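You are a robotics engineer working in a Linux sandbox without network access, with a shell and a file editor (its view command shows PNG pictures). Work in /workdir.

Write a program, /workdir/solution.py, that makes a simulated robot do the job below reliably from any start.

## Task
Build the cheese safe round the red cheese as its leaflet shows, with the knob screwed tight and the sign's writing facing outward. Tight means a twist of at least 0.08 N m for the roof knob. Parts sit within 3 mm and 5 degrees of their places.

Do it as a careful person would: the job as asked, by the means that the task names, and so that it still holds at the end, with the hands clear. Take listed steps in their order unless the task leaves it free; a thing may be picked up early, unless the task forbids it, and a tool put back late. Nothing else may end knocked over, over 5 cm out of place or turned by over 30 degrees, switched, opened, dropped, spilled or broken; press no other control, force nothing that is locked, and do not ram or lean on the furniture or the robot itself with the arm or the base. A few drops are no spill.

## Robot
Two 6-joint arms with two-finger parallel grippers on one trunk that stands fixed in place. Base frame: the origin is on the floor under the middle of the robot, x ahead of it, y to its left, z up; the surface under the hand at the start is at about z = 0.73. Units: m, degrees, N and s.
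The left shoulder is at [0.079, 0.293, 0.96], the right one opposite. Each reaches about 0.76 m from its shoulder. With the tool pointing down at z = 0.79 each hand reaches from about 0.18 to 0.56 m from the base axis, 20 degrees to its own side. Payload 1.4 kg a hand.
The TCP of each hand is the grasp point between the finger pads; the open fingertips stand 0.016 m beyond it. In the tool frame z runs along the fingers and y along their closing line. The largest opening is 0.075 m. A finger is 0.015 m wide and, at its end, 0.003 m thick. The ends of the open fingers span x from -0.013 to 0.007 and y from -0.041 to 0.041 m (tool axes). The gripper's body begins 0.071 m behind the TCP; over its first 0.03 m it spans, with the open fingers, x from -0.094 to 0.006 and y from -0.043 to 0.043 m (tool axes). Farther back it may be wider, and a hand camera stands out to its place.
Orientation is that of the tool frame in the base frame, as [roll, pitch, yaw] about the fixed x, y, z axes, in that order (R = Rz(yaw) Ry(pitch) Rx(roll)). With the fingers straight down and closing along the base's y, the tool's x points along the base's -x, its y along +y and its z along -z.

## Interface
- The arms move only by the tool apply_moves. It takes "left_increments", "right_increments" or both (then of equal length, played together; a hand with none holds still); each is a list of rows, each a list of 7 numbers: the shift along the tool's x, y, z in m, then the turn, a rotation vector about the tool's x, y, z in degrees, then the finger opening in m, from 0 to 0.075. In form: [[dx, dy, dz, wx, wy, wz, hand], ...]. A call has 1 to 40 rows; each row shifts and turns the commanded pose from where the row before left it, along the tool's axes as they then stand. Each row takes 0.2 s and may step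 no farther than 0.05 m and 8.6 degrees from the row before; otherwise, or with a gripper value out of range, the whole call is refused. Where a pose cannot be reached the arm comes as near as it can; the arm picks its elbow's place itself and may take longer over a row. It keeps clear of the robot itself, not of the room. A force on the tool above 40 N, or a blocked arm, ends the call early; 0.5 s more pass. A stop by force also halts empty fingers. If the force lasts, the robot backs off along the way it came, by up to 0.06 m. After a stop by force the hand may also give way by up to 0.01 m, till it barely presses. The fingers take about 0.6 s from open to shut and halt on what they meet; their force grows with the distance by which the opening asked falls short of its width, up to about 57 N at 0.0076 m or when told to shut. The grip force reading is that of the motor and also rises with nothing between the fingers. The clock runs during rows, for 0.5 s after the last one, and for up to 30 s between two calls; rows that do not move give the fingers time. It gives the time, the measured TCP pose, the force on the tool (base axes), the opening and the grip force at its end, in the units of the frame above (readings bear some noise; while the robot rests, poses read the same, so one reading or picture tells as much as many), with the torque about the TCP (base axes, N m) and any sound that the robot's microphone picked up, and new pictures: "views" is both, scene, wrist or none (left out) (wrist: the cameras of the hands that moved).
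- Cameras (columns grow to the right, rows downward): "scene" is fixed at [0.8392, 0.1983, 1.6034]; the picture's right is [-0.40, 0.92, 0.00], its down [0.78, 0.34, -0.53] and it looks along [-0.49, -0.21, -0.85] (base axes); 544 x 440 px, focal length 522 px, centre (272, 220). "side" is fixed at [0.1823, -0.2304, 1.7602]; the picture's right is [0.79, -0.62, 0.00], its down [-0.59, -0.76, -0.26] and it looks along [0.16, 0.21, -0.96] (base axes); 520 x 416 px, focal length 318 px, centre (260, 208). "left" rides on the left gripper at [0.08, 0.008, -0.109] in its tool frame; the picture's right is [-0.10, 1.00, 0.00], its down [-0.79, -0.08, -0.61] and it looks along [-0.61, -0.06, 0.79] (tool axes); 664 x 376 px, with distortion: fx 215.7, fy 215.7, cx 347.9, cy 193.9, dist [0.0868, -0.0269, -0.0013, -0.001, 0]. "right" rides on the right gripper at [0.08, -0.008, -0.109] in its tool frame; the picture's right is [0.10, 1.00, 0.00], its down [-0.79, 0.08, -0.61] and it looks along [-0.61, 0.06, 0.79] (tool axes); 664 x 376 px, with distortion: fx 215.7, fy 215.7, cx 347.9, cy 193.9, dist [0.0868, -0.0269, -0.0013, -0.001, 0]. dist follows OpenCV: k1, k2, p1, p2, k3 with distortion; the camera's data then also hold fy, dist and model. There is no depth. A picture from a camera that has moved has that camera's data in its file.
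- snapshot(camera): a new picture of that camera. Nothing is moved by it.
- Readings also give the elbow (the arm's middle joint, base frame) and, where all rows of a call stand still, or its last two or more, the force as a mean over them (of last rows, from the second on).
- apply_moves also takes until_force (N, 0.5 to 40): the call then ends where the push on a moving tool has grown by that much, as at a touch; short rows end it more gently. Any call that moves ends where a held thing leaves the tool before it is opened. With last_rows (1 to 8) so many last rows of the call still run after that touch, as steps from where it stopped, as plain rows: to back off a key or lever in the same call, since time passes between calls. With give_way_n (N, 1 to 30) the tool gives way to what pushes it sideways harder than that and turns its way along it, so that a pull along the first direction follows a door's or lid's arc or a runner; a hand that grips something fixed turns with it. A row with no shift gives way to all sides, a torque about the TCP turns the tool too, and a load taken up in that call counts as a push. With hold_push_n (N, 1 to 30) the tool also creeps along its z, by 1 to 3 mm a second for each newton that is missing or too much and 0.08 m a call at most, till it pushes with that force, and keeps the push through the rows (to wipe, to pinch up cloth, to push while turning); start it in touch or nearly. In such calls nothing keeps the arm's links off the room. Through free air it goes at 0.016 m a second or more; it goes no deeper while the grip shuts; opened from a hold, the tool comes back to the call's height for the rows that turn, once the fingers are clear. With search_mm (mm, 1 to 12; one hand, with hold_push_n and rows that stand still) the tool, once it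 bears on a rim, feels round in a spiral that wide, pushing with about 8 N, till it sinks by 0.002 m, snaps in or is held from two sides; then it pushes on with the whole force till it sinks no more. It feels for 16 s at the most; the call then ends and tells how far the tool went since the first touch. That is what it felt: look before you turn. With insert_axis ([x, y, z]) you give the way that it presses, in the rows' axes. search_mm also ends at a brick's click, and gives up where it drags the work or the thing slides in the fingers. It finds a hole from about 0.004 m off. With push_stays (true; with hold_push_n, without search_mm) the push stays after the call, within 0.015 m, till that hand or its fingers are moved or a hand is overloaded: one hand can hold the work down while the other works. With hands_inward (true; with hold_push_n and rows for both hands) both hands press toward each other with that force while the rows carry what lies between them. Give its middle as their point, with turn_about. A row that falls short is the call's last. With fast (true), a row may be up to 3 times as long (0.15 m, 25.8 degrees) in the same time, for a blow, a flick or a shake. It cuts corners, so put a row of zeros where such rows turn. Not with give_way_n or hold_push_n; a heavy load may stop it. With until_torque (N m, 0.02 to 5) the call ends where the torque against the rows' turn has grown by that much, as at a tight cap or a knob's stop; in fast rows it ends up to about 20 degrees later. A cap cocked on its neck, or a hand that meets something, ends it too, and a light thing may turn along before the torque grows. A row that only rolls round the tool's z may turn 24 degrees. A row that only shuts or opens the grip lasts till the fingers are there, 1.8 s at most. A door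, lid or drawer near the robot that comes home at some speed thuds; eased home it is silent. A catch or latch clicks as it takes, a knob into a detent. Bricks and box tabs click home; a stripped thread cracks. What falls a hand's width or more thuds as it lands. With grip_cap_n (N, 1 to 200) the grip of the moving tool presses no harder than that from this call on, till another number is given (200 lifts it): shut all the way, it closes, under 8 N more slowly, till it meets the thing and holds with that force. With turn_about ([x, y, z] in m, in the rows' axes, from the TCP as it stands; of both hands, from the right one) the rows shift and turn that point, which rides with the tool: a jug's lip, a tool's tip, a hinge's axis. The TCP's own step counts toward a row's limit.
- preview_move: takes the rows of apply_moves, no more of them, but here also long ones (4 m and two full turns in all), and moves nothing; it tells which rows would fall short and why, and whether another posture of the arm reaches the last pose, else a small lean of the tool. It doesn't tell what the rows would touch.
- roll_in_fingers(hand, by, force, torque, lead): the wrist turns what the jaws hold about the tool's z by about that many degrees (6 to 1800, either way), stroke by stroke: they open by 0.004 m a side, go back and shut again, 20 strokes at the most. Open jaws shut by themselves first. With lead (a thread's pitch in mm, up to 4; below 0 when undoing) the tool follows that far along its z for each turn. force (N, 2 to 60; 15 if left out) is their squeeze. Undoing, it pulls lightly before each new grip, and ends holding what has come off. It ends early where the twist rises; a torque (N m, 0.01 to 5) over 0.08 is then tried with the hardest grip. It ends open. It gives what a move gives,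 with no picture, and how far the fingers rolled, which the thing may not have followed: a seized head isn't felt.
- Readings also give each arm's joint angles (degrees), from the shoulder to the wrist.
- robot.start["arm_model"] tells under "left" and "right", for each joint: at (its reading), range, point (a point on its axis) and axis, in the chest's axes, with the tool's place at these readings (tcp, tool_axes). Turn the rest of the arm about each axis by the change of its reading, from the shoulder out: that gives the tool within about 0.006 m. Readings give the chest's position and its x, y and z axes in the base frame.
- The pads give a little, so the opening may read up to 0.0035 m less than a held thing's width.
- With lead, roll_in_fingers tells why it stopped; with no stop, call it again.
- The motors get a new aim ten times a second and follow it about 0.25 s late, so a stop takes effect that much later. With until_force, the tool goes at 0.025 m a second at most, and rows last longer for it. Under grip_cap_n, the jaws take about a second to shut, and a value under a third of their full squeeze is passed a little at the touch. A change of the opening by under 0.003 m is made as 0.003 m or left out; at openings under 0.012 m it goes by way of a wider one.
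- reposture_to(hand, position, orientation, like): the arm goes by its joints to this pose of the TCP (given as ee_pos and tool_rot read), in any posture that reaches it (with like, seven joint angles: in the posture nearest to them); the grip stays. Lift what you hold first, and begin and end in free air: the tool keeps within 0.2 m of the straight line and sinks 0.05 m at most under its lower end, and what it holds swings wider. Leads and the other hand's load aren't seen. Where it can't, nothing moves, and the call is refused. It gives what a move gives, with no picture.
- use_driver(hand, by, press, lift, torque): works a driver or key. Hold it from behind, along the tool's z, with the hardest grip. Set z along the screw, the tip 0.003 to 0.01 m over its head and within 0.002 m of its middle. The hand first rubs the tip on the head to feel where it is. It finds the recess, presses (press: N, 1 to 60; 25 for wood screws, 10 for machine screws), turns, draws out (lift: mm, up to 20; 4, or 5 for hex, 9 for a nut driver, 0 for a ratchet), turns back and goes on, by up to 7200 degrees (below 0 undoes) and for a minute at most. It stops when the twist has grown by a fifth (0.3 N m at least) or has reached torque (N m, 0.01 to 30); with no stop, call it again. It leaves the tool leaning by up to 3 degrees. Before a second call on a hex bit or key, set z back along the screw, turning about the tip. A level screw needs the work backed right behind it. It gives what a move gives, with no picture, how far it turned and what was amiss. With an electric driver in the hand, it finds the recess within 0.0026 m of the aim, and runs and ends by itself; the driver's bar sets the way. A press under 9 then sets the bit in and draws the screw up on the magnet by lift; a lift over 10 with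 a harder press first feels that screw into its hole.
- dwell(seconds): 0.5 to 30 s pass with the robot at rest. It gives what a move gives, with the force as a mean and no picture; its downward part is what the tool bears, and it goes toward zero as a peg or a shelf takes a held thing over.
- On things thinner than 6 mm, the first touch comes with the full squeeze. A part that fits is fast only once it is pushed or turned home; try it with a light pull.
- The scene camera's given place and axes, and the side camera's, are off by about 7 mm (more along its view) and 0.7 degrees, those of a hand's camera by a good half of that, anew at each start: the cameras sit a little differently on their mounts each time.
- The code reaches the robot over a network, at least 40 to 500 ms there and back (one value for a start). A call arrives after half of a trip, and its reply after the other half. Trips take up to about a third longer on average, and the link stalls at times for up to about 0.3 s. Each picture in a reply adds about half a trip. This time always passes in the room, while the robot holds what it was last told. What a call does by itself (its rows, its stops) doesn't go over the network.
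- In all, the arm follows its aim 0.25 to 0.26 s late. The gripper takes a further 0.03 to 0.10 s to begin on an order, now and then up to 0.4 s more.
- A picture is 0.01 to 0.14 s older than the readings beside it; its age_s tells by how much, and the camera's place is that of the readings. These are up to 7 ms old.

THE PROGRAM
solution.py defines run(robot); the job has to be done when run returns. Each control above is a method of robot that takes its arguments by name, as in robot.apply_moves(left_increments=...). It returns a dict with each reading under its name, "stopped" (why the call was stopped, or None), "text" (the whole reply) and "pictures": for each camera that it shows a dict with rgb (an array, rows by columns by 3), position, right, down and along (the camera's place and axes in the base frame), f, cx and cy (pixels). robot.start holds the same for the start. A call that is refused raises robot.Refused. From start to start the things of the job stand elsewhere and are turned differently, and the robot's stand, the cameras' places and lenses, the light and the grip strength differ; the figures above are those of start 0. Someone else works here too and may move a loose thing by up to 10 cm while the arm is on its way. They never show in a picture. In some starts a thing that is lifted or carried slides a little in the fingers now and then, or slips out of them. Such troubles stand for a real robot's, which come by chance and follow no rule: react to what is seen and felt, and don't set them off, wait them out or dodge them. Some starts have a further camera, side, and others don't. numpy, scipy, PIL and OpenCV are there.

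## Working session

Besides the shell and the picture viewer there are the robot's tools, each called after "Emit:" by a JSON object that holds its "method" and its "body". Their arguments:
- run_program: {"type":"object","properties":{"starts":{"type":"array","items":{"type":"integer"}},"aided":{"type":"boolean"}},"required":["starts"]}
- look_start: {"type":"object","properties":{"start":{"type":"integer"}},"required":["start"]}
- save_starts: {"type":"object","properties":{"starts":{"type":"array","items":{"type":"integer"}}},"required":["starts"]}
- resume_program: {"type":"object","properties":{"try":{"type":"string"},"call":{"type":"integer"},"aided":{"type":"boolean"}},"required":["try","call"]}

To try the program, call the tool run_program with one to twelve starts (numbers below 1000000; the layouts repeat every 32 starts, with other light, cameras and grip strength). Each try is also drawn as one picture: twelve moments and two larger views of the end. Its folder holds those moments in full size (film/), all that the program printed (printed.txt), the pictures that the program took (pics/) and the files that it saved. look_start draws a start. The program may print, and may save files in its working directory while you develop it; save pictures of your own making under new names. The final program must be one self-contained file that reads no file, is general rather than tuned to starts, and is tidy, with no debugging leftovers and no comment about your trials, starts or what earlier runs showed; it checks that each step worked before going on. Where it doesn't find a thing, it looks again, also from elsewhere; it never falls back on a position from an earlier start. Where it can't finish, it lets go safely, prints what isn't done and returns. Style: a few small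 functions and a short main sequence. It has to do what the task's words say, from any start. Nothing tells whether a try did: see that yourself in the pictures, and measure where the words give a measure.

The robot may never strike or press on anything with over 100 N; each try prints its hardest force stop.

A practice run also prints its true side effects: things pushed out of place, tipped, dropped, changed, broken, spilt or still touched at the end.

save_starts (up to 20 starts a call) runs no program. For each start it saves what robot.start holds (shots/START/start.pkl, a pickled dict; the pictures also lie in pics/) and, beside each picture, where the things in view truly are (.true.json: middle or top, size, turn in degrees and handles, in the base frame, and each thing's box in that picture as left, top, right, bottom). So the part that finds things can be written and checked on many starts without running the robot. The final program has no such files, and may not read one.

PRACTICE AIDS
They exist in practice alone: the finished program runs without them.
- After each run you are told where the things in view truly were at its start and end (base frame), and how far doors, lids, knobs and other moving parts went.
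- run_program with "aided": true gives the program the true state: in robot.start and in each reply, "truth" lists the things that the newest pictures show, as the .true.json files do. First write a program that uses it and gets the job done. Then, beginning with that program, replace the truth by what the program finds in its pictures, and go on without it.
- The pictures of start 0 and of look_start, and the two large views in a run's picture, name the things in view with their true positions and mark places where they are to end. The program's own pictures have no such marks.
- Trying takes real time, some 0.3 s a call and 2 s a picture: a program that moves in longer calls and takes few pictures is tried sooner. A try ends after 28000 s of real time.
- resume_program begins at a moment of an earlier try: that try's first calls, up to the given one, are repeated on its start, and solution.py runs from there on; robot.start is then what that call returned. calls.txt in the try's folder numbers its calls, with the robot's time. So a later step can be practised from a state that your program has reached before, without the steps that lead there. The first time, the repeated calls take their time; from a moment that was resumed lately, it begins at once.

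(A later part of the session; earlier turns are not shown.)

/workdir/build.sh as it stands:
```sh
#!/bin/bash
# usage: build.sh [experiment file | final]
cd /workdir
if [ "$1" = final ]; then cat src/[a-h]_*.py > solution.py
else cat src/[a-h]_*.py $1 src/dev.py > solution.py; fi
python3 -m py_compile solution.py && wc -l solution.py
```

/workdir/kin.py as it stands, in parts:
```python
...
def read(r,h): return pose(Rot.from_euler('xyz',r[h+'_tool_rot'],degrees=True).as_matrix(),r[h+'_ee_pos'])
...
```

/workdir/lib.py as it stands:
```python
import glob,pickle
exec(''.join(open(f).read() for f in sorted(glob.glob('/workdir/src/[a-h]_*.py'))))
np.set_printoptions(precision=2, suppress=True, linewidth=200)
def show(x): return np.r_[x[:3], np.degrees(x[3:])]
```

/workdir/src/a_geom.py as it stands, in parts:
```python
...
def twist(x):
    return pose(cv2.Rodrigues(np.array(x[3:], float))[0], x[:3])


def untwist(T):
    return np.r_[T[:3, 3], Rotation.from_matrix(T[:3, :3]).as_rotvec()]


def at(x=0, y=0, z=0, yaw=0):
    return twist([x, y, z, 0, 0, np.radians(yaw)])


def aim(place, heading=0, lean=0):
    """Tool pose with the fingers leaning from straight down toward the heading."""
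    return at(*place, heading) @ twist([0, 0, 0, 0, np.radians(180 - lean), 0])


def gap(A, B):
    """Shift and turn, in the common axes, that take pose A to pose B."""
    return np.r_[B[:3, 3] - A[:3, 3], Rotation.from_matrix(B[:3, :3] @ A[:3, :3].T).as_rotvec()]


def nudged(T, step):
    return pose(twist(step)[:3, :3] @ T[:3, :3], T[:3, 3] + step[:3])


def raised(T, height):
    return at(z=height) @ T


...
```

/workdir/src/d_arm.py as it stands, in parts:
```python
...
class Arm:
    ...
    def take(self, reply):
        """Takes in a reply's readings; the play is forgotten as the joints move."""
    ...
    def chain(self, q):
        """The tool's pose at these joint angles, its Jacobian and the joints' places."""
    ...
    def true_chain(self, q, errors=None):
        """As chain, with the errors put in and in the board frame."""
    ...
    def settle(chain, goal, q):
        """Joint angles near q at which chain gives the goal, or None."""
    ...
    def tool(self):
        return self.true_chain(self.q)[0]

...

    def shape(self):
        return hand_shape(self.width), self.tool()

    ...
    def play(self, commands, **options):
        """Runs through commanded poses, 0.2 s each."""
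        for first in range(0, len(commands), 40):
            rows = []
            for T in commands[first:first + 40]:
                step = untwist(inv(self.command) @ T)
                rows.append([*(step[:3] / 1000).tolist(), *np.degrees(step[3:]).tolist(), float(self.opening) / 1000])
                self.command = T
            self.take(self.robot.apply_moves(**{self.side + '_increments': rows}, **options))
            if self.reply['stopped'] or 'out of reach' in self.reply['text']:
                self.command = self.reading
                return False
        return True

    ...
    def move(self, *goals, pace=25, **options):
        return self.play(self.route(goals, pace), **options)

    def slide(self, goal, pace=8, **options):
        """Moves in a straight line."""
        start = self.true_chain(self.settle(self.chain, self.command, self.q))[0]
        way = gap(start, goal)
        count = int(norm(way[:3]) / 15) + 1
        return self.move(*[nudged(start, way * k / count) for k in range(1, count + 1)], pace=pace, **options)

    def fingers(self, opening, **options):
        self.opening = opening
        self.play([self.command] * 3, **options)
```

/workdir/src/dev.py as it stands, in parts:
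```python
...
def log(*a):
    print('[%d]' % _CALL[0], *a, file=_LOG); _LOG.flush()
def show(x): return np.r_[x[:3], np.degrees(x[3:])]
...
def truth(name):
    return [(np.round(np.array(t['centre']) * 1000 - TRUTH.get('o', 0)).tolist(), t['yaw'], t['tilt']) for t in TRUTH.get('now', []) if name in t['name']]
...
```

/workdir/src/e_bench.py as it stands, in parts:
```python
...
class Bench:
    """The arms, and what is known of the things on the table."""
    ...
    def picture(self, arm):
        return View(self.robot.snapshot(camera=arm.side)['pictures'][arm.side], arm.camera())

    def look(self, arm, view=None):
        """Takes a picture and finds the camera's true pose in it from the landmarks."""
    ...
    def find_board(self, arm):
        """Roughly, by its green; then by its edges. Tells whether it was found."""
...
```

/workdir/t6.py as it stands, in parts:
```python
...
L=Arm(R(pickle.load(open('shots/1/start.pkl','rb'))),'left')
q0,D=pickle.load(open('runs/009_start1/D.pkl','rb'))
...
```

```bash
cd /workdir; cat > plot.py <<'EOF'
import cv2,numpy as np
def panel(series,title='',size=(440,330),xlim=None,ylim=None):
    W,H=size; im=np.full((H,W,3),255,np.uint8)
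    X=np.concatenate([np.asarray(s[0],float) for s in series]); Y=np.concatenate([np.asarray(s[1],float) for s in series])
    x0,x1=xlim or (X.min(),X.max()+1e-9); y0,y1=ylim or (Y.min(),Y.max()+1e-9)
    f=lambda x,y:(int(40+(x-x0)/(x1-x0)*(W-50)),int(H-22-(y-y0)/(y1-y0)*(H-42)))
    def ticks(a,b):
        s=10**np.floor(np.log10((b-a)/4)); s*=[k for k in(1,2,5,10) if (b-a)/(s*k)<9][0]; return np.arange(np.ceil(a/s)*s,b,s)
    for t in ticks(x0,x1): cv2.line(im,f(t,y0),f(t,y1),(225,)*3); cv2.putText(im,'%g'%round(t,4),(f(t,y0)[0]-10,H-6),0,.35,(0,0,0))
    for t in ticks(y0,y1): cv2.line(im,f(x0,t),f(x1,t),(225,)*3); cv2.putText(im,'%g'%round(t,4),(2,f(x0,t)[1]+4),0,.35,(0,0,0))
    for s,c in zip(series,[(200,0,0),(0,0,220),(0,150,0),(0,140,220),(160,0,160),(0,0,0)]*5):
        p=[f(x,y) for x,y in zip(s[0],s[1])]
        if len(s)<3: cv2.polylines(im,[np.array(p)],False,c,1,cv2.LINE_AA)
        for a in p: cv2.circle(im,a,2,c,-1)
    cv2.putText(im,title,(45,14),0,.45,(0,0,0)); return im
def grid(ims,cols=3,out='/workdir/v/a.png'):
    ims=list(ims)
    while len(ims)%cols: ims.append(ims[0]*0+255)
    cv2.imwrite(out,np.vstack([np.hstack(ims[k:k+cols]) for k in range(0,len(ims),cols)]))
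EOF
python3 - <<'EOF'
s=open('/workdir/t6.py').read().split('for i,d in enumerate(D)')[0]
exec(s)
from plot import *
C=M=L.chain(q0)[0]; QC=[]
for s,d in zip(seqs,D):
    for q in s:
        T=L.chain(q)[0]; x=untwist(inv(M)@T); M=T
        C=C@twist(np.r_[np.round(x[:3],1),np.radians(np.round(np.degrees(x[3:]),2))])
    QC.append(L.settle(L.chain,C,q0))
c=np.degrees(np.array(QC)-q0); m=np.degrees([d[2]-q0 for d in D])
grid([panel([(c[:104,j],m[:104,j])],'J%d'%(j+1)) for j in range(6)])
for i,d in enumerate(D):
    if d[0] not in('ramp','away'): print(d[0],np.sign(D[i-1][1]-q0).astype(int),m[i]-c[i],gap(L.chain(QC[i])[0],L.chain(d[2])[0])[:3])
EOF
```

```text
dwell [ 1  1  1 -1  1  1] [-0.14 -0.26  0.25 -0.28 -0.23 -0.11] [0.87 0.34 1.36]
dwell [ 1  1  1 -1  1  1] [-0.13 -0.26  0.26 -0.28 -0.22 -0.1 ] [0.77 0.24 1.36]
dwell [ 1  1  1 -1  1  1] [-0.12 -0.28  0.31 -0.32 -0.22 -0.09] [0.67 0.24 1.26]
dwell [ 1  1  1 -1  1  1] [-0.11 -0.29  0.36 -0.35 -0.21 -0.09] [0.57 0.24 1.16]
dither12_1.2 [ 1  1  1 -1 -1 -1] [ 0.02 -0.02 -0.01  0.04 -0.05  0.01] [-0.25 -0.27  0.21]
dither12_1.2 [-1 -1 -1  1  1  1] [ 0.16  0.01 -0.26  0.14  0.06  0.05] [-0.24 -1.53  1.16]
dither12_1.2 [1 1 1 1 1 1] [-0.02  0.28 -0.04  0.04  0.07  0.09] [-0.37  0.61 -2.49]
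dither12_1.2 [ 1  1 -1  1  1 -1] [-0.05  0.08  0.01 -0.02 -0.29 -0.02] [-0.35 -0.21 -0.81]
dither12_1.2 [-1  1  1 -1  1  1] [ 0.05  0.11 -0.38  0.33 -0.04  0.08] [-0.15 -0.73  0.63]
dither12_1.2 [ 1 -1 -1  1 -1  1] [ 0.03 -0.16  0.07 -0.06  0.    0.16] [-0.02 -0.49  1.13]
dither12_1.2 [-1 -1 -1 -1 -1 -1] [-0.02  0.22 -0.23  0.36 -0.08  0.04] [-0.7   0.4  -1.22]
dither12_1.2 [-1 -1 -1  1  1  1] [-0.07  0.   -0.02  0.16 -0.1   0.  ] [-0.19  0.64 -0.08]
dither24_1.2 [-1  1  1 -1 -1  1] [-0.09  0.   -0.24  0.26 -0.11  0.06] [0.4  0.33 0.97]
dither24_1.2 [ 1  1 -1  1  1  1] [-0.07  0.06  0.06 -0.   -0.14 -0.1 ] [-0.15  0.52 -0.88]
dither24_1.2 [ 1  1  1 -1  1 -1] [-0.04  0.18 -0.49  0.51 -0.13  0.  ] [-0.04  0.    0.37]
dither24_1.2 [ 1  1  1  1 -1 -1] [-0.05  0.19 -0.48  0.38 -0.09 -0.02] [ 0.5  -0.01  0.38]
dither24_1.2 [-1 -1  1  1 -1  1] [-0.08 -0.03  0.41 -0.2  -0.15 -0.05] [-0.78  0.98 -1.77]
dither24_1.2 [ 1 -1  1  1 -1 -1] [ 0.02  0.16 -0.21  0.32 -0.01  0.12] [-0.7   0.09 -0.73]
dither24_1.2 [ 1  1  1 -1  1 -1] [-0.13  0.12 -0.07  0.22 -0.08  0.06] [-0.09  1.27 -0.98]
dither24_1.2 [-1  1 -1 -1  1  1] [ 0.   -0.08  0.01  0.12 -0.06 -0.01] [-0.41  0.04  0.52]
dither8_0.8 [-1 -1 -1  1 -1  1] [-0.04  0.02  0.14 -0.12  0.03 -0.05] [ 0.03  0.55 -0.82]
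dither8_0.8 [-1 -1  1  1 -1 -1] [-0.03 -0.25  0.33 -0.15 -0.01  0.03] [-0.26  0.48  0.66]
dither8_0.8 [ 1 -1  1 -1  1 -1] [ 0.11  0.04 -0.02  0.11  0.07 -0.03] [-0.8  -0.42 -0.38]
dither8_0.8 [ 1  1  1 -1  1 -1] [ 0.05  0.24  0.21 -0.23  0.2  -0.01] [-0.5   0.5  -3.09]
dither8_0.8 [ 1 -1  1 -1  1 -1] [-0.1   0.06 -0.13  0.17 -0.06  0.03] [ 0.26  0.69 -0.03]
dither8_0.8 [ 1  1  1 -1  1  1] [ 0.    0.08 -0.2   0.31  0.1  -0.07] [-0.18  0.52 -0.08]
dither8_0.8 [ 1 -1  1  1 -1 -1] [ 0.03  0.09 -0.52  0.61  0.07  0.03] [-0.1  -0.04  1.3 ]
dither8_0.8 [ 1 -1  1  1  1  1] [ 0.    0.21 -0.29  0.35  0.11  0.09] [-0.24  0.44 -0.82]
step [-1 -1 -1  1 -1 -1] [-0.09 -0.55  0.2  -0.27 -0.12 -0.17] [ 1.53 -0.26  4.37]
slow [-1 -1  1  1 -1  1] [-0.15 -0.43  0.41  0.16 -0.29  0.39] [-1.23  1.28  1.54]
step [ 1  1 -1 -1  1  1] [ 0.04  0.3   0.49 -0.44  0.01  0.21] [-1.49  0.42 -4.93]
slow [-1 -1 -1  1 -1  1] [-0.24 -0.43  0.06 -0.16 -0.34  0.31] [1.79 0.15 3.94]
step [-1 -1 -1  1  1  1] [-0.24 -0.72  0.05 -0.16  0.17  0.31] [3.19 0.95 6.63]
slow [ 1  1 -1 -1 -1  1] [ 0.17  0.31  0.26 -0.4  -0.24  0.32] [-1.82 -1.84 -3.76]
step [ 1  1  1  1  1 -1] [ 0.25  0.45  0.15  0.08  0.01 -0.13] [-3.09 -0.65 -5.07]
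slow [-1  1 -1  1  1  1] [-0.09  0.49  0.03 -0.02  0.28  0.18] [-0.15  2.01 -4.72]
step [-1 -1  1  1 -1  1] [-0.18 -0.23 -0.11  0.43 -0.17  0.46] [-0.02  1.09  2.18]
slow [-1  1 -1 -1 -1 -1] [-0.22  0.32  0.1  -0.22 -0.51 -0.37] [ 0.17  0.99 -3.23]
step [ 1  1 -1  1  1 -1] [ 0.07  0.64 -0.01  0.18 -0.02 -0.38] [-2.11  0.88 -6.1 ]
slow [-1  1  1 -1 -1  1] [-0.16  0.62 -0.17  0.22 -0.18  0.39] [-0.87  1.46 -5.12]
step [ 1 -1  1  1 -1  1] [ 0.21 -0.22 -0.36  0.65 -0.33  0.27] [-2.09 -2.46  3.19]
slow [ 1 -1  1  1 -1 -1] [ 0.09 -0.3   0.27 -0.01 -0.32 -0.01] [-1.5  -1.12  1.34]
step [-1  1 -1  1  1  1] [-0.23  0.71 -0.07  0.12  0.05  0.33] [-0.31  2.76 -6.31]
slow [-1 -1 -1  1  1 -1] [-0.13 -0.53  0.38 -0.28  0.29 -0.03] [1.59 1.48 3.16]
```

View /workdir/v/a.png

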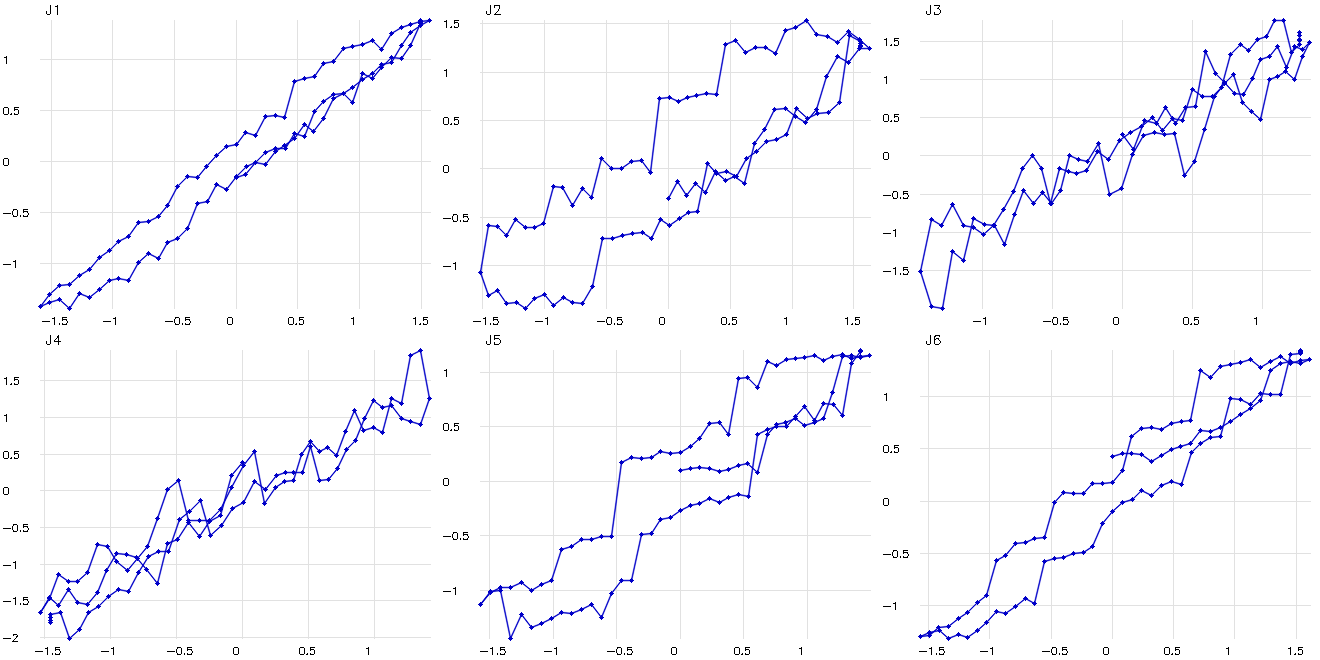

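```bash
cd /workdir; python3 - <<'EOF'
from lib import *
from plot import *
q0,D=pickle.load(open('runs/009_start1/D.pkl','rb'))
m=np.degrees([d[2] for d in D[:104]]); r=np.array([d[5] for d in D[:104]])[:,[0,1,3,4,5,6]]; c=np.degrees([d[1] for d in D[:104]])
t=np.arange(104)
grid([panel([(t,c[:,j]),(t,m[:,j]),(t,r[:,j]-np.mean(r[:,j]-m[:,j]))],'J%d'%(j+1),(660,300)) for j in range(6)],2)
print((m-r).mean(0),(m-r).std(0))
EOF
```

```text
[ 0.01 -0.01  0.05 -0.04  0.01 -0.  ] [0.04 0.05 0.09 0.08 0.04 0.04]
```

View /workdir/v/a.png

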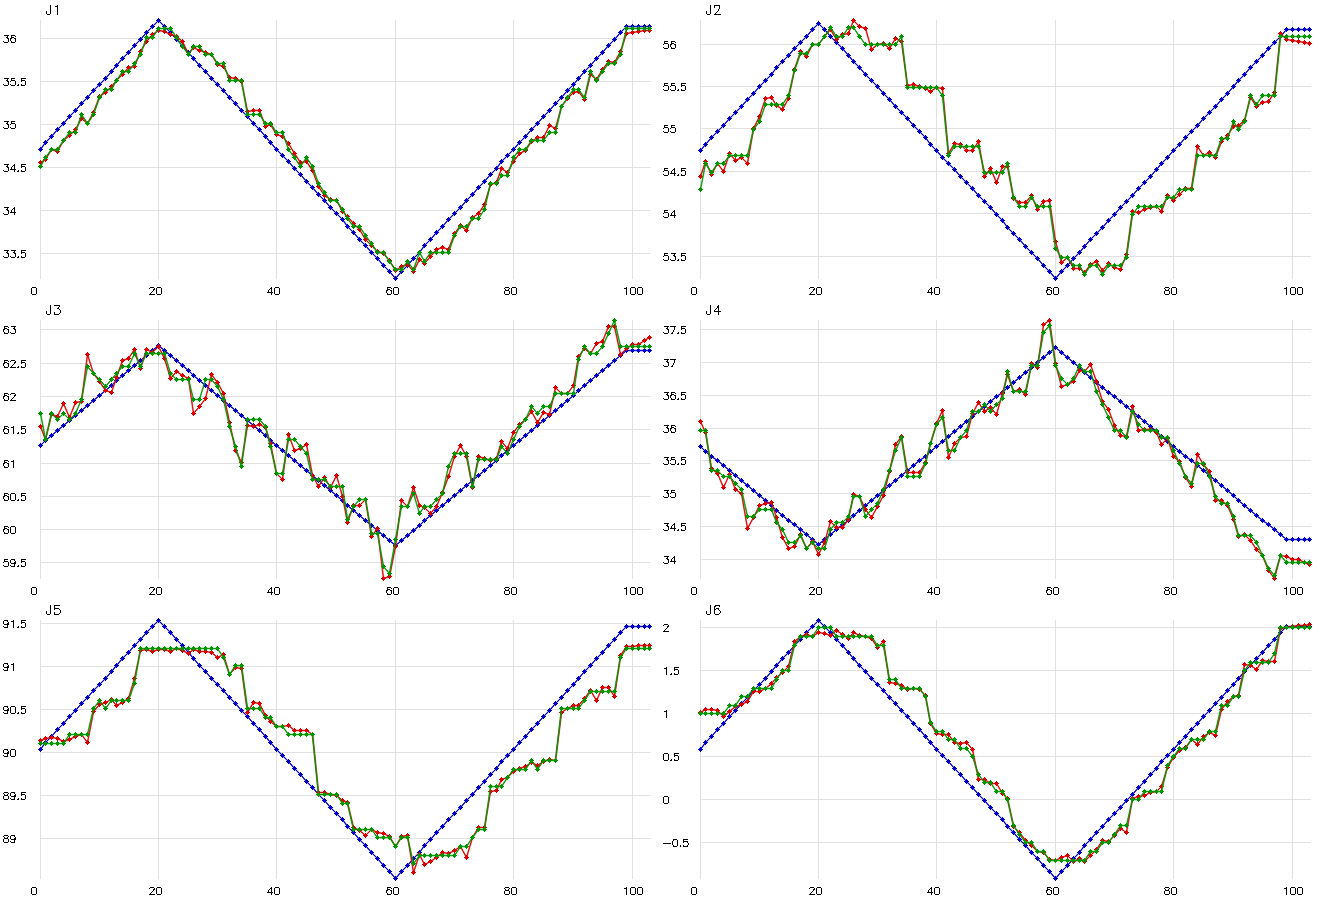

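```bash
cd /workdir; python3 - <<'EOF'
s=open('src/d_arm.py').read()
old=s[s.index("                step = untwist(inv(self.command) @ T)"):s.index("            self.take(self.robot.apply_moves")]
new='''                step = untwist(inv(self.command) @ T)
                shift, turn = step[:3].round(1), np.degrees(step[3:]).round(2)
                rows.append([*(shift / 1000).tolist(), *turn.tolist(), float(self.opening) / 1000])
                self.command = self.command @ twist(np.r_[shift, np.radians(turn)])
'''
s=s.replace(old,new)
s=s.replace('''    def shape(self):''','''    def aimed(self):
        """Where the command would truly put the tool."""
        return self.true_chain(self.settle(self.chain, self.command, self.q))[0]

    def shape(self):''')
s=s.replace("start = self.true_chain(self.settle(self.chain, self.command, self.q))[0]","start = self.aimed()")
open('src/d_arm.py','w').write(s)
EOF
cat > e3.py <<'EOF'

def run(robot):
    b = Bench(robot)
    L, R = b.arms
    for arm in b.arms:
        arm.move(aim((-140, 30 + 170 * arm.sign, 230), -15 * arm.sign, 15))
        log(arm.side, 'board', b.find_board(arm))
    R.move(aim((-200, -300, 230), 0, 15)); b.look(R)
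    L.move(aim((-60, 60, 190), -20, 25)); b.look(L)
    # push base
    L.fingers(0)
    L.move(aim((-40, 110, 120), -20, 20)); b.look(L)
    L.slide(aim((-40, 110, 36), -20, 20), pace=5); b.look(L)
    for k in range(4):
        L.slide(at(0, -15) @ L.aimed(), pace=3); b.picture(L); log(truth('base'))
    L.slide(at(0, 60) @ L.aimed()); L.slide(at(0, 0, 130) @ L.aimed()); L.fingers(45); b.look(L)
    post = b.posts[0]
    G = aim((70, 133, 105), 0, 30)
    L.move(raised(G, 60)); b.look(L)
    L.slide(G); b.look(L)
    L.slide(nudged(L.aimed(), gap(L.tool(), G)), pace=3); b.look(L); log('miss', show(gap(L.tool(), G)))
    L.fingers(0); log(L.reply['left_grip_force']); b.look(L)
    post.landmark = False; post.grip = inv(L.tool()) @ post.pose; L.held = post
    L.slide(raised(L.aimed(), 60), pace=4); b.look(L); log(truth('post'))
    L.move(aim((-40, 60, 240), -20, 30)); b.look(L)
    for T in (aim((-120, -40, 190), 45, 50), aim((-80, -10, 200), 60, 70), aim((-110, 0, 170), 45, 60), aim((-170, -60, 240), 70, 70), aim((-170, -20, 260), 80, 60)):
        try: R.move(T); b.look(R)
        except Failed: log('no reach')
EOF
./build.sh e3.py
```

```text
692 solution.py
```

Emit:
{"method": "run_program", "body": {"starts": [1], "aided": true}}

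```text
start 1: the program ran to its end; ended at 40 s after 25 calls; force stops 0; side effects: none; picture: runs/010_start1/film.png
truly, at the start (base frame, m): corner post middle [0.605, 0.285, 0.802], turned -90.0 degrees; corner post middle [0.605, 0.227, 0.802], turned 0.0 degrees; corner post middle [0.605, 0.169, 0.802], turned -90.0 degrees; corner post middle [0.605, 0.111, 0.802], turned 180.0 degrees; fly screen middle [0.365, 0.23, 0.79], turned -90.0 degrees; fly screen middle [0.411, 0.23, 0.79], turned -90.0 degrees; fly screen middle [0.457, 0.23, 0.79], turned -90.0 degrees; fly screen middle [0.503, 0.23, 0.79], turned -90.0 degrees; cheese dish middle [0.392, -0.197, 0.75], turned 30.0 degrees; waxed cheese truckle middle [0.369, -0.301, 0.761], turned 21.0 degrees; cheese safe roof middle [0.565, -0.24, 0.763], turned -90.0 degrees; slate sign middle [0.36, 0.095, 0.765], turned -90.0 degrees; roof knob middle [0.409, 0.143, 0.755], turned 79.0 degrees; cheese safe base middle [0.524, -0.022, 0.754], turned -90.0 degrees; green work board middle [0.49, -0.01, 0.745], turned -90.0 degrees
truly, at the end (base frame, m): corner post middle [0.605, 0.285, 0.802], turned -90.0 degrees; corner post middle [0.605, 0.227, 0.802], turned 0.0 degrees; corner post middle [0.605, 0.169, 0.802], turned -90.0 degrees; corner post middle [0.605, 0.111, 0.802], turned 180.0 degrees; fly screen middle [0.365, 0.23, 0.79], turned -90.0 degrees; fly screen middle [0.411, 0.23, 0.79], turned -90.0 degrees; fly screen middle [0.457, 0.23, 0.79], turned -90.0 degrees; fly screen middle [0.503, 0.23, 0.79], turned -90.0 degrees; cheese dish middle [0.392, -0.197, 0.75], turned 30.0 degrees; waxed cheese truckle middle [0.369, -0.301, 0.761], turned 21.0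 degrees; cheese safe roof middle [0.565, -0.24, 0.763], turned -90.0 degrees; slate sign middle [0.36, 0.095, 0.765], turned -90.0 degrees; roof knob middle [0.409, 0.143, 0.755], turned 79.0 degrees; green work board middle [0.49, -0.01, 0.745], turned -90.0 degrees; cheese safe base middle [0.525, -0.022, 0.754], turned -90.0 degrees; cheese safe leaflet middle [0.785, -0.062, 0.863], turned -91.0 degrees
Traceback (most recent call last):
  File "solution.py", line 689, in run
    try: _run(_Robot(robot))
         ~~~~^^^^^^^^^^^^^^^
  File "solution.py", line 621, in run
    L.move(raised(G, 60)); b.look(L)
    ~~~~~~^^^^^^^^^^^^^^^
  File "solution.py", line 513, in move
    return self.play(self.route(goals, pace), **options)
                     ~~~~~~~~~~^^^^^^^^^^^^^
  File "solution.py", line 505, in route
    raise Failed('the %s arm cannot reach' % self.side)
<run_path>.Failed: the left arm cannot reach
```

```bash
cd /workdir; cut -c1-220 runs/010_start1/dev.log | tail -n +14; python3 pv.py 010 9 10 13 15 16-23
```

```text
[6] picture 3 right
[6]    fit 3 look m 0.38 n 589 s 0.8 [-2.96  2.57  1.52  0.15 -0.06 -0.4 ] sd [0.56 0.81 0.47 0.11 0.07 0.05]
[7] left 8 rows  tool [-61.03  61.07 191.13] lag [-1.06  1.02  1.17] F [ 5.6 -2.3  1.4] w 75.0 t 13.8
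[8] picture 4 left
[8]    fit 4 look m 0.44 n 801 s 1.2 [-2.29  1.46 -1.73  0.32  0.03 -0.19] sd [0.28 0.28 0.13 0.06 0.04 0.03]
[9] left 3 rows  tool [-58.14  62.39 189.72] lag [-0.26  0.72  1.07] F [-2.   0.5  0.1] w 0.0 t 16.2
[10] left 4 rows  tool [-39.67 108.75 124.51] lag [ 0.47 -1.4   4.58] F [ 2.8 -1.8  1.6] w 0.0 t 17.6
[11] picture 5 left
[11]    fit 5 look m 0.42 n 946 s 1.6 [ 1.75 -1.3   0.69 -0.13  0.06 -0.19] sd [0.15 0.15 0.09 0.04 0.03 0.02]
[12] left 18 rows  tool [-38.77 109.48  40.25] lag [ 1.23 -0.61  4.42] F [-1.8  0.5  0.9] w 0.0 t 22.7
[13] picture 6 left
[13]    fit 6 look m 0.31 n 809 s 0.3 [-0.08 -0.06 -0.29  0.05 -0.03 -0.02] sd [0.13 0.14 0.08 0.05 0.03 0.02]
[14] left 6 rows  tool [-38.55  96.36  37.92] lag [1.02 1.12 2.11] F [-1.6  1.  -0.5] w 0.0 t 25.4
[15] picture 7 left
[15] [([-11.0, 0.0, 24.0], -90.0, 0)]
[16] left 6 rows  tool [-39.02  85.11  37.59] lag [0.51 4.76 1.92] F [-3.2  2.4  0.9] w 0.0 t 27.5
[17] picture 8 left
[17] [([-11.0, 0.0, 24.0], -90.0, 0)]
[18] left 6 rows  tool [-39.89  83.53  37.83] lag [-0.4  18.09  2.44] F [-4.3  5.1  1.2] w 0.0 t 29.6
[19] picture 9 left
[19] [([-10.0, 0.0, 24.0], -90.0, 0)]
[20] left 6 rows  tool [-39.87  82.26  37.92] lag [-0.38 31.71  2.77] F [-3.2  7.4  2.9] w 0.0 t 31.7
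[21] picture 10 left
[21] [([-10.0, 0.0, 24.0], -90.0, 0)]
[22] left 8 rows  tool [-40.44 110.32  33.17] lag [-0.91 -0.2  -2.3 ] F [ 3.3 -2.6 -0.9] w 0.0 t 34.2
[23] left 18 rows  tool [-40.64 111.9  159.94] lag [-1.11  1.33 -5.41] F [-0.3 -0.2 -1.5] w 0.0 t 38.6
[24] left 3 rows  tool [-40.05 111.43 162.31] lag [-0.51  0.83 -3.11] F [ 2.3 -0.4  0.1] w 44.9 t 40.2
[25] picture 11 left
[25]    fit 11 look m 0.44 n 969 s 0.6 [ 0.95  0.01  0.21 -0.01  0.12 -0.1 ] sd [0.2  0.2  0.11 0.04 0.03 0.03]
[25] Traceback (most recent call last):
  File "solution.py", line 689, in run
    try: _run(_Robot(robot))
         ~~~~^^^^^^^^^^^^^^^
  File "solution.py", line 621, in run
    L.move(raised(G, 60)); b.look(L)
    ~~~~~~^^^^^^^^^^^^^^^
  File "solution.py", line 513, in move
    return self.play(self.route(goals, pace), **options)
                     ~~~~~~~~~~^^^^^^^^^^^^^
  File "solution.py", line 505, in route
    raise Failed('the %s arm cannot reach' % self.side)
<run_path>.Failed: the left arm cannot reach

[25] real 40 s[ WARN:0@0.052] global loadsave.cpp:275 findDecoder imread_('/workdir/runs/010_start1/p013.png'): can't open/read file: check file path/integrity
[ WARN:0@0.052] global loadsave.cpp:275 findDecoder imread_('/workdir/runs/010_start1/p015.png'): can't open/read file: check file path/integrity
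[ WARN:0@0.052] global loadsave.cpp:275 findDecoder imread_('/workdir/runs/010_start1/p016.png'): can't open/read file: check file path/integrity
[ WARN:0@0.052] global loadsave.cpp:275 findDecoder imread_('/workdir/runs/010_start1/p017.png'): can't open/read file: check file path/integrity
[ WARN:0@0.052] global loadsave.cpp:275 findDecoder imread_('/workdir/runs/010_start1/p018.png'): can't open/read file: check file path/integrity
[ WARN:0@0.052] global loadsave.cpp:275 findDecoder imread_('/workdir/runs/010_start1/p019.png'): can't open/read file: check file path/integrity
[ WARN:0@0.052] global loadsave.cpp:275 findDecoder imread_('/workdir/runs/010_start1/p020.png'): can't open/read file: check file path/integrity
[ WARN:0@0.052] global loadsave.cpp:275 findDecoder imread_('/workdir/runs/010_start1/p021.png'): can't open/read file: check file path/integrity
[ WARN:0@0.052] global loadsave.cpp:275 findDecoder imread_('/workdir/runs/010_start1/p022.png'): can't open/read file: check file path/integrity
[ WARN:0@0.052] global loadsave.cpp:275 findDecoder imread_('/workdir/runs/010_start1/p023.png'): can't open/read file: check file path/integrity
```

View /workdir/v/a.png

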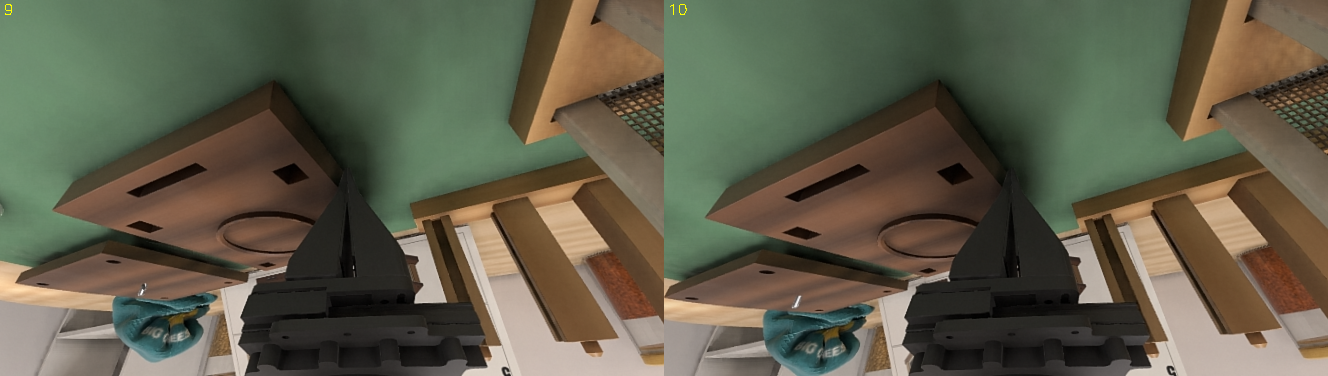

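```bash
cd /workdir; sed -i 's/for k in range(4):/for k in range(7):/; s/at(0, 60) @ L.aimed()/at(0, 105) @ L.aimed()/; s/G = aim((70, 133, 105), 0, 30)/G = aim((70, 133, 105), 0, 36)/' e3.py; ./build.sh e3.py
```

```text
692 solution.py
```

Emit:
{"method": "run_program", "body": {"starts": [1], "aided": true}}

```text
start 1: the program ran to its end; ended at 78 s after 53 calls; force stops 0; side effects: safe post3 is still touched; picture: runs/011_start1/film.png
truly, at the start (base frame, m): corner post middle [0.605, 0.285, 0.802], turned -90.0 degrees; corner post middle [0.605, 0.227, 0.802], turned 0.0 degrees; corner post middle [0.605, 0.169, 0.802], turned -90.0 degrees; corner post middle [0.605, 0.111, 0.802], turned 180.0 degrees; fly screen middle [0.365, 0.23, 0.79], turned -90.0 degrees; fly screen middle [0.411, 0.23, 0.79], turned -90.0 degrees; fly screen middle [0.457, 0.23, 0.79], turned -90.0 degrees; fly screen middle [0.503, 0.23, 0.79], turned -90.0 degrees; cheese dish middle [0.392, -0.197, 0.75], turned 30.0 degrees; waxed cheese truckle middle [0.369, -0.301, 0.761], turned 21.0 degrees; cheese safe roof middle [0.565, -0.24, 0.763], turned -90.0 degrees; slate sign middle [0.36, 0.095, 0.765], turned -90.0 degrees; roof knob middle [0.409, 0.143, 0.755], turned 79.0 degrees; cheese safe base middle [0.524, -0.022, 0.754], turned -90.0 degrees; green work board middle [0.49, -0.01, 0.745], turned -90.0 degrees
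truly, at the end (base frame, m): corner post middle [0.605, 0.285, 0.802], turned -90.0 degrees; corner post middle [0.605, 0.227, 0.802], turned 0.0 degrees; corner post middle [0.605, 0.169, 0.802], turned -90.0 degrees; corner post middle [0.492, 0.044, 0.933], turned 161.0 degrees; fly screen middle [0.365, 0.23, 0.79], turned -90.0 degrees; fly screen middle [0.411, 0.23, 0.79], turned -90.0 degrees; fly screen middle [0.457, 0.23, 0.79], turned -90.0 degrees; fly screen middle [0.503, 0.23, 0.79], turned -90.0 degrees; cheese dish middle [0.392, -0.197, 0.75], turned 30.0 degrees; waxed cheese truckle middle [0.369, -0.301, 0.761], turned 21.0 degrees; cheese safe roof middle [0.565, -0.24, 0.763], turned -90.0 degrees; slate sign middle [0.36, 0.095, 0.765], turned -90.0 degrees; roof knob middle [0.409, 0.143, 0.755], turned 79.0 degrees; green work board middle [0.49, -0.01, 0.745], turned -90.0 degrees; cheese safe base middle [0.529, -0.054, 0.754], turned -88.0 degrees; cheese safe leaflet middle [0.785, -0.062, 0.863], turned -91.0 degrees
```

```bash
cd /workdir; cut -c1-220 runs/011_start1/dev.log | tail -n +32; python3 pv.py 011 13 15 16 18 19-26 2>/dev/null
```

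```text
[18] left 6 rows  tool [-40.47  83.15  38.5 ] lag [-0.41 18.14  3.04] F [3.6 0.9 0.4] w 0.0 t 29.3
[19] picture 9 left
[19] [([-10.0, 0.0, 24.0], -90.0, 0)]
[20] left 6 rows  tool [-40.74  81.87  38.42] lag [-0.71 31.77  3.17] F [-2.6  7.2  2.7] w 0.0 t 31.4
[21] picture 10 left
[21] [([-10.0, 0.0, 24.0], -90.0, 0)]
[22] left 6 rows  tool [-40.54  73.87  38.91] lag [-0.51 38.71  3.92] F [-4.5  8.8  3.7] w 0.0 t 33.6
[23] picture 11 left
[23] [([-10.0, -7.0, 24.0], -90.0, 0)]
[24] left 6 rows  tool [-39.84  60.68  39.16] lag [ 0.23 40.43  4.18] F [-6.1  9.8  3.8] w 0.0 t 35.6
[25] picture 12 left
[25] [([-8.0, -20.0, 24.0], -89.0, 0)]
[26] left 6 rows  tool [-38.83  48.12  39.97] lag [ 1.17 42.79  5.01] F [-2.9  9.2  3.4] w 0.0 t 37.8
[27] picture 13 left
[27] [([-6.0, -32.0, 24.0], -88.0, 0)]
[28] left 16 rows  tool [-40.67 110.22  32.09] lag [-0.55 -0.08 -3.5 ] F [ 6.3 -3.8 -1.1] w 0.0 t 41.9
[29] left 18 rows  tool [-41.35 111.   160.34] lag [-1.26  0.76 -5.27] F [-0.1  0.  -0.9] w 0.0 t 46.2
[30] left 3 rows  tool [-40.35 110.34 163.76] lag [-0.26  0.06 -1.87] F [-0.1 -0.4  0.5] w 44.9 t 47.7
[31] picture 14 left
[31]    fit 14 look m 0.35 n 954 s 0.8 [ 1.23 -0.33 -0.06 -0.04  0.07 -0.12] sd [0.22 0.22 0.15 0.05 0.03 0.03]
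[32] left 5 rows  tool [ 68.43 132.62 168.19] lag [-1.66 -0.69  3.2 ] F [ 6.1 -2.7  1. ] w 44.9 t 50.2
[33] picture 15 left
[33]    fit 15 look m 0.41 n 591 s 1.3 [ 0.7   0.38  0.26  0.25  0.38 -0.03] sd [0.17 0.22 0.19 0.07 0.04 0.04]
[34] left 10 rows  tool [ 69.54 131.34 110.48] lag [-0.36 -1.89  5.5 ] F [-3.2  0.9  0.6] w 44.9 t 53.4
[35] picture 16 left
[35]    fit 16 look m 0.36 n 833 s 0.5 [-0.23  0.42 -0.13  0.04  0.06  0.03] sd [0.14 0.24 0.14 0.08 0.05 0.03]
[36] left 2 rows  tool [ 70.37 133.01 102.74] lag [ 0.05 -2.02  3.2 ] F [ 1.3 -0.4  1.2] w 44.9 t 55.2
[37] picture 17 left
[37]    fit 17 look m 0.35 n 842 s 0.7 [-0.01 -0.61  0.41  0.04 -0.03  0.01] sd [0.14 0.24 0.14 0.08 0.05 0.03]
[37] miss [-0.29 -0.05  1.57  0.09 -0.06 -0.11]
[38] left 3 rows  tool [ 71.11 133.07 103.5 ] lag [ 0.85 -2.12  3.3 ] F [-2.3  1.1  0.2] w 23.1 t 57.3
[38] 50.1
[39] picture 18 left
[39]    fit 18 look m 0.36 n 837 s 0.4 [-0.04 -0.05  0.25  0.07  0.05  0.05] sd [0.14 0.24 0.14 0.08 0.05 0.03]
[40] left 20 rows  tool [ 67.93 134.38 152.56] lag [-2.4  -0.81 -7.66] F [-10.8   3.9  -2.2] w 23.1 t 62.8
[41] picture 19 left
[41]    fit 19 look m 0.42 n 579 s 0.7 [-0.04 -0.13  0.13  0.19 -0.08 -0.05] sd [0.18 0.24 0.19 0.08 0.04 0.04]
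[41] [([70.0, 307.0, 72.0], -90.0, 0), ([70.0, 249.0, 72.0], 0.0, 0), ([70.0, 191.0, 72.0], -90.0, 0), ([66.0, 135.0, 121.0], -180.0, 1)]
[42] left 7 rows  tool [-37.65  62.1  236.69] lag [ 2.16  1.58 -2.77] F [ 9.8 -5.3  2.8] w 23.1 t 65.4
[43] picture 20 left
[43]    fit 20 look m 0.38 n 520 s 1.4 [-1.27  1.41 -0.23 -0.2  -0.19 -0.04] sd [0.49 0.44 0.28 0.08 0.06 0.04]
[44] right 11 rows  tool [-118.6   -40.63  192.97] lag [ 1.44 -0.73  2.95] F [3.4 1.6 1.9] w 75.0 t 68.9
[45] picture 21 right
[45]    fit 21 look m 0.37 n 654 s 1.9 [-1.67  2.42  1.99 -0.04 -0.08 -0.15] sd [0.55 0.56 0.32 0.08 0.07 0.06]
[46] right 5 rows  tool [-79.43  -8.82 203.54] lag [0.44 1.22 3.29] F [-0.7  0.2  1.5] w 75.0 t 71.1
[47] picture 22 right
[47]    fit 22 look m 0.50 n 351 s 0.6 [ 0.31 -0.3  -0.38 -0.09  0.08 -0.08] sd [0.75 0.69 0.54 0.11 0.11 0.08]
[48] right 5 rows  tool [-106.98    0.72  170.56] lag [2.92 0.56 0.39] F [ 1.1 -1.   0.3] w 75.0 t 73.3
[49] picture 23 right
[49]    fit 23 look m 0.40 n 550 s 0.6 [ 0.65 -0.03  0.65 -0.06  0.07  0.11] sd [0.41 0.57 0.3  0.09 0.06 0.07]
[50] right 7 rows  tool [-167.71  -57.96  240.66] lag [2.41 1.76 0.4 ] F [ 3.1  2.3 -1.3] w 75.0 t 76.0
[51] picture 24 right
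[51]    fit 24 look m 0.53 n 263 s 0.7 [-0.11 -0.17  0.21 -0.12  0.14 -0.25] sd [0.87 0.91 0.75 0.12 0.12 0.11]
[52] right 5 rows  tool [-170.8   -20.84  261.17] lag [-0.92 -1.08  0.94] F [-2.9 -0.6 -1.7] w 75.0 t 78.1
[53] picture 25 right
[53]    fit 25 look m 0.56 n 329 s 1.2 [ 1.32  0.05  0.15 -0.1   0.21  0.  ] sd [0.76 0.88 0.7  0.13 0.11 0.09]
[53] real 82 s
```

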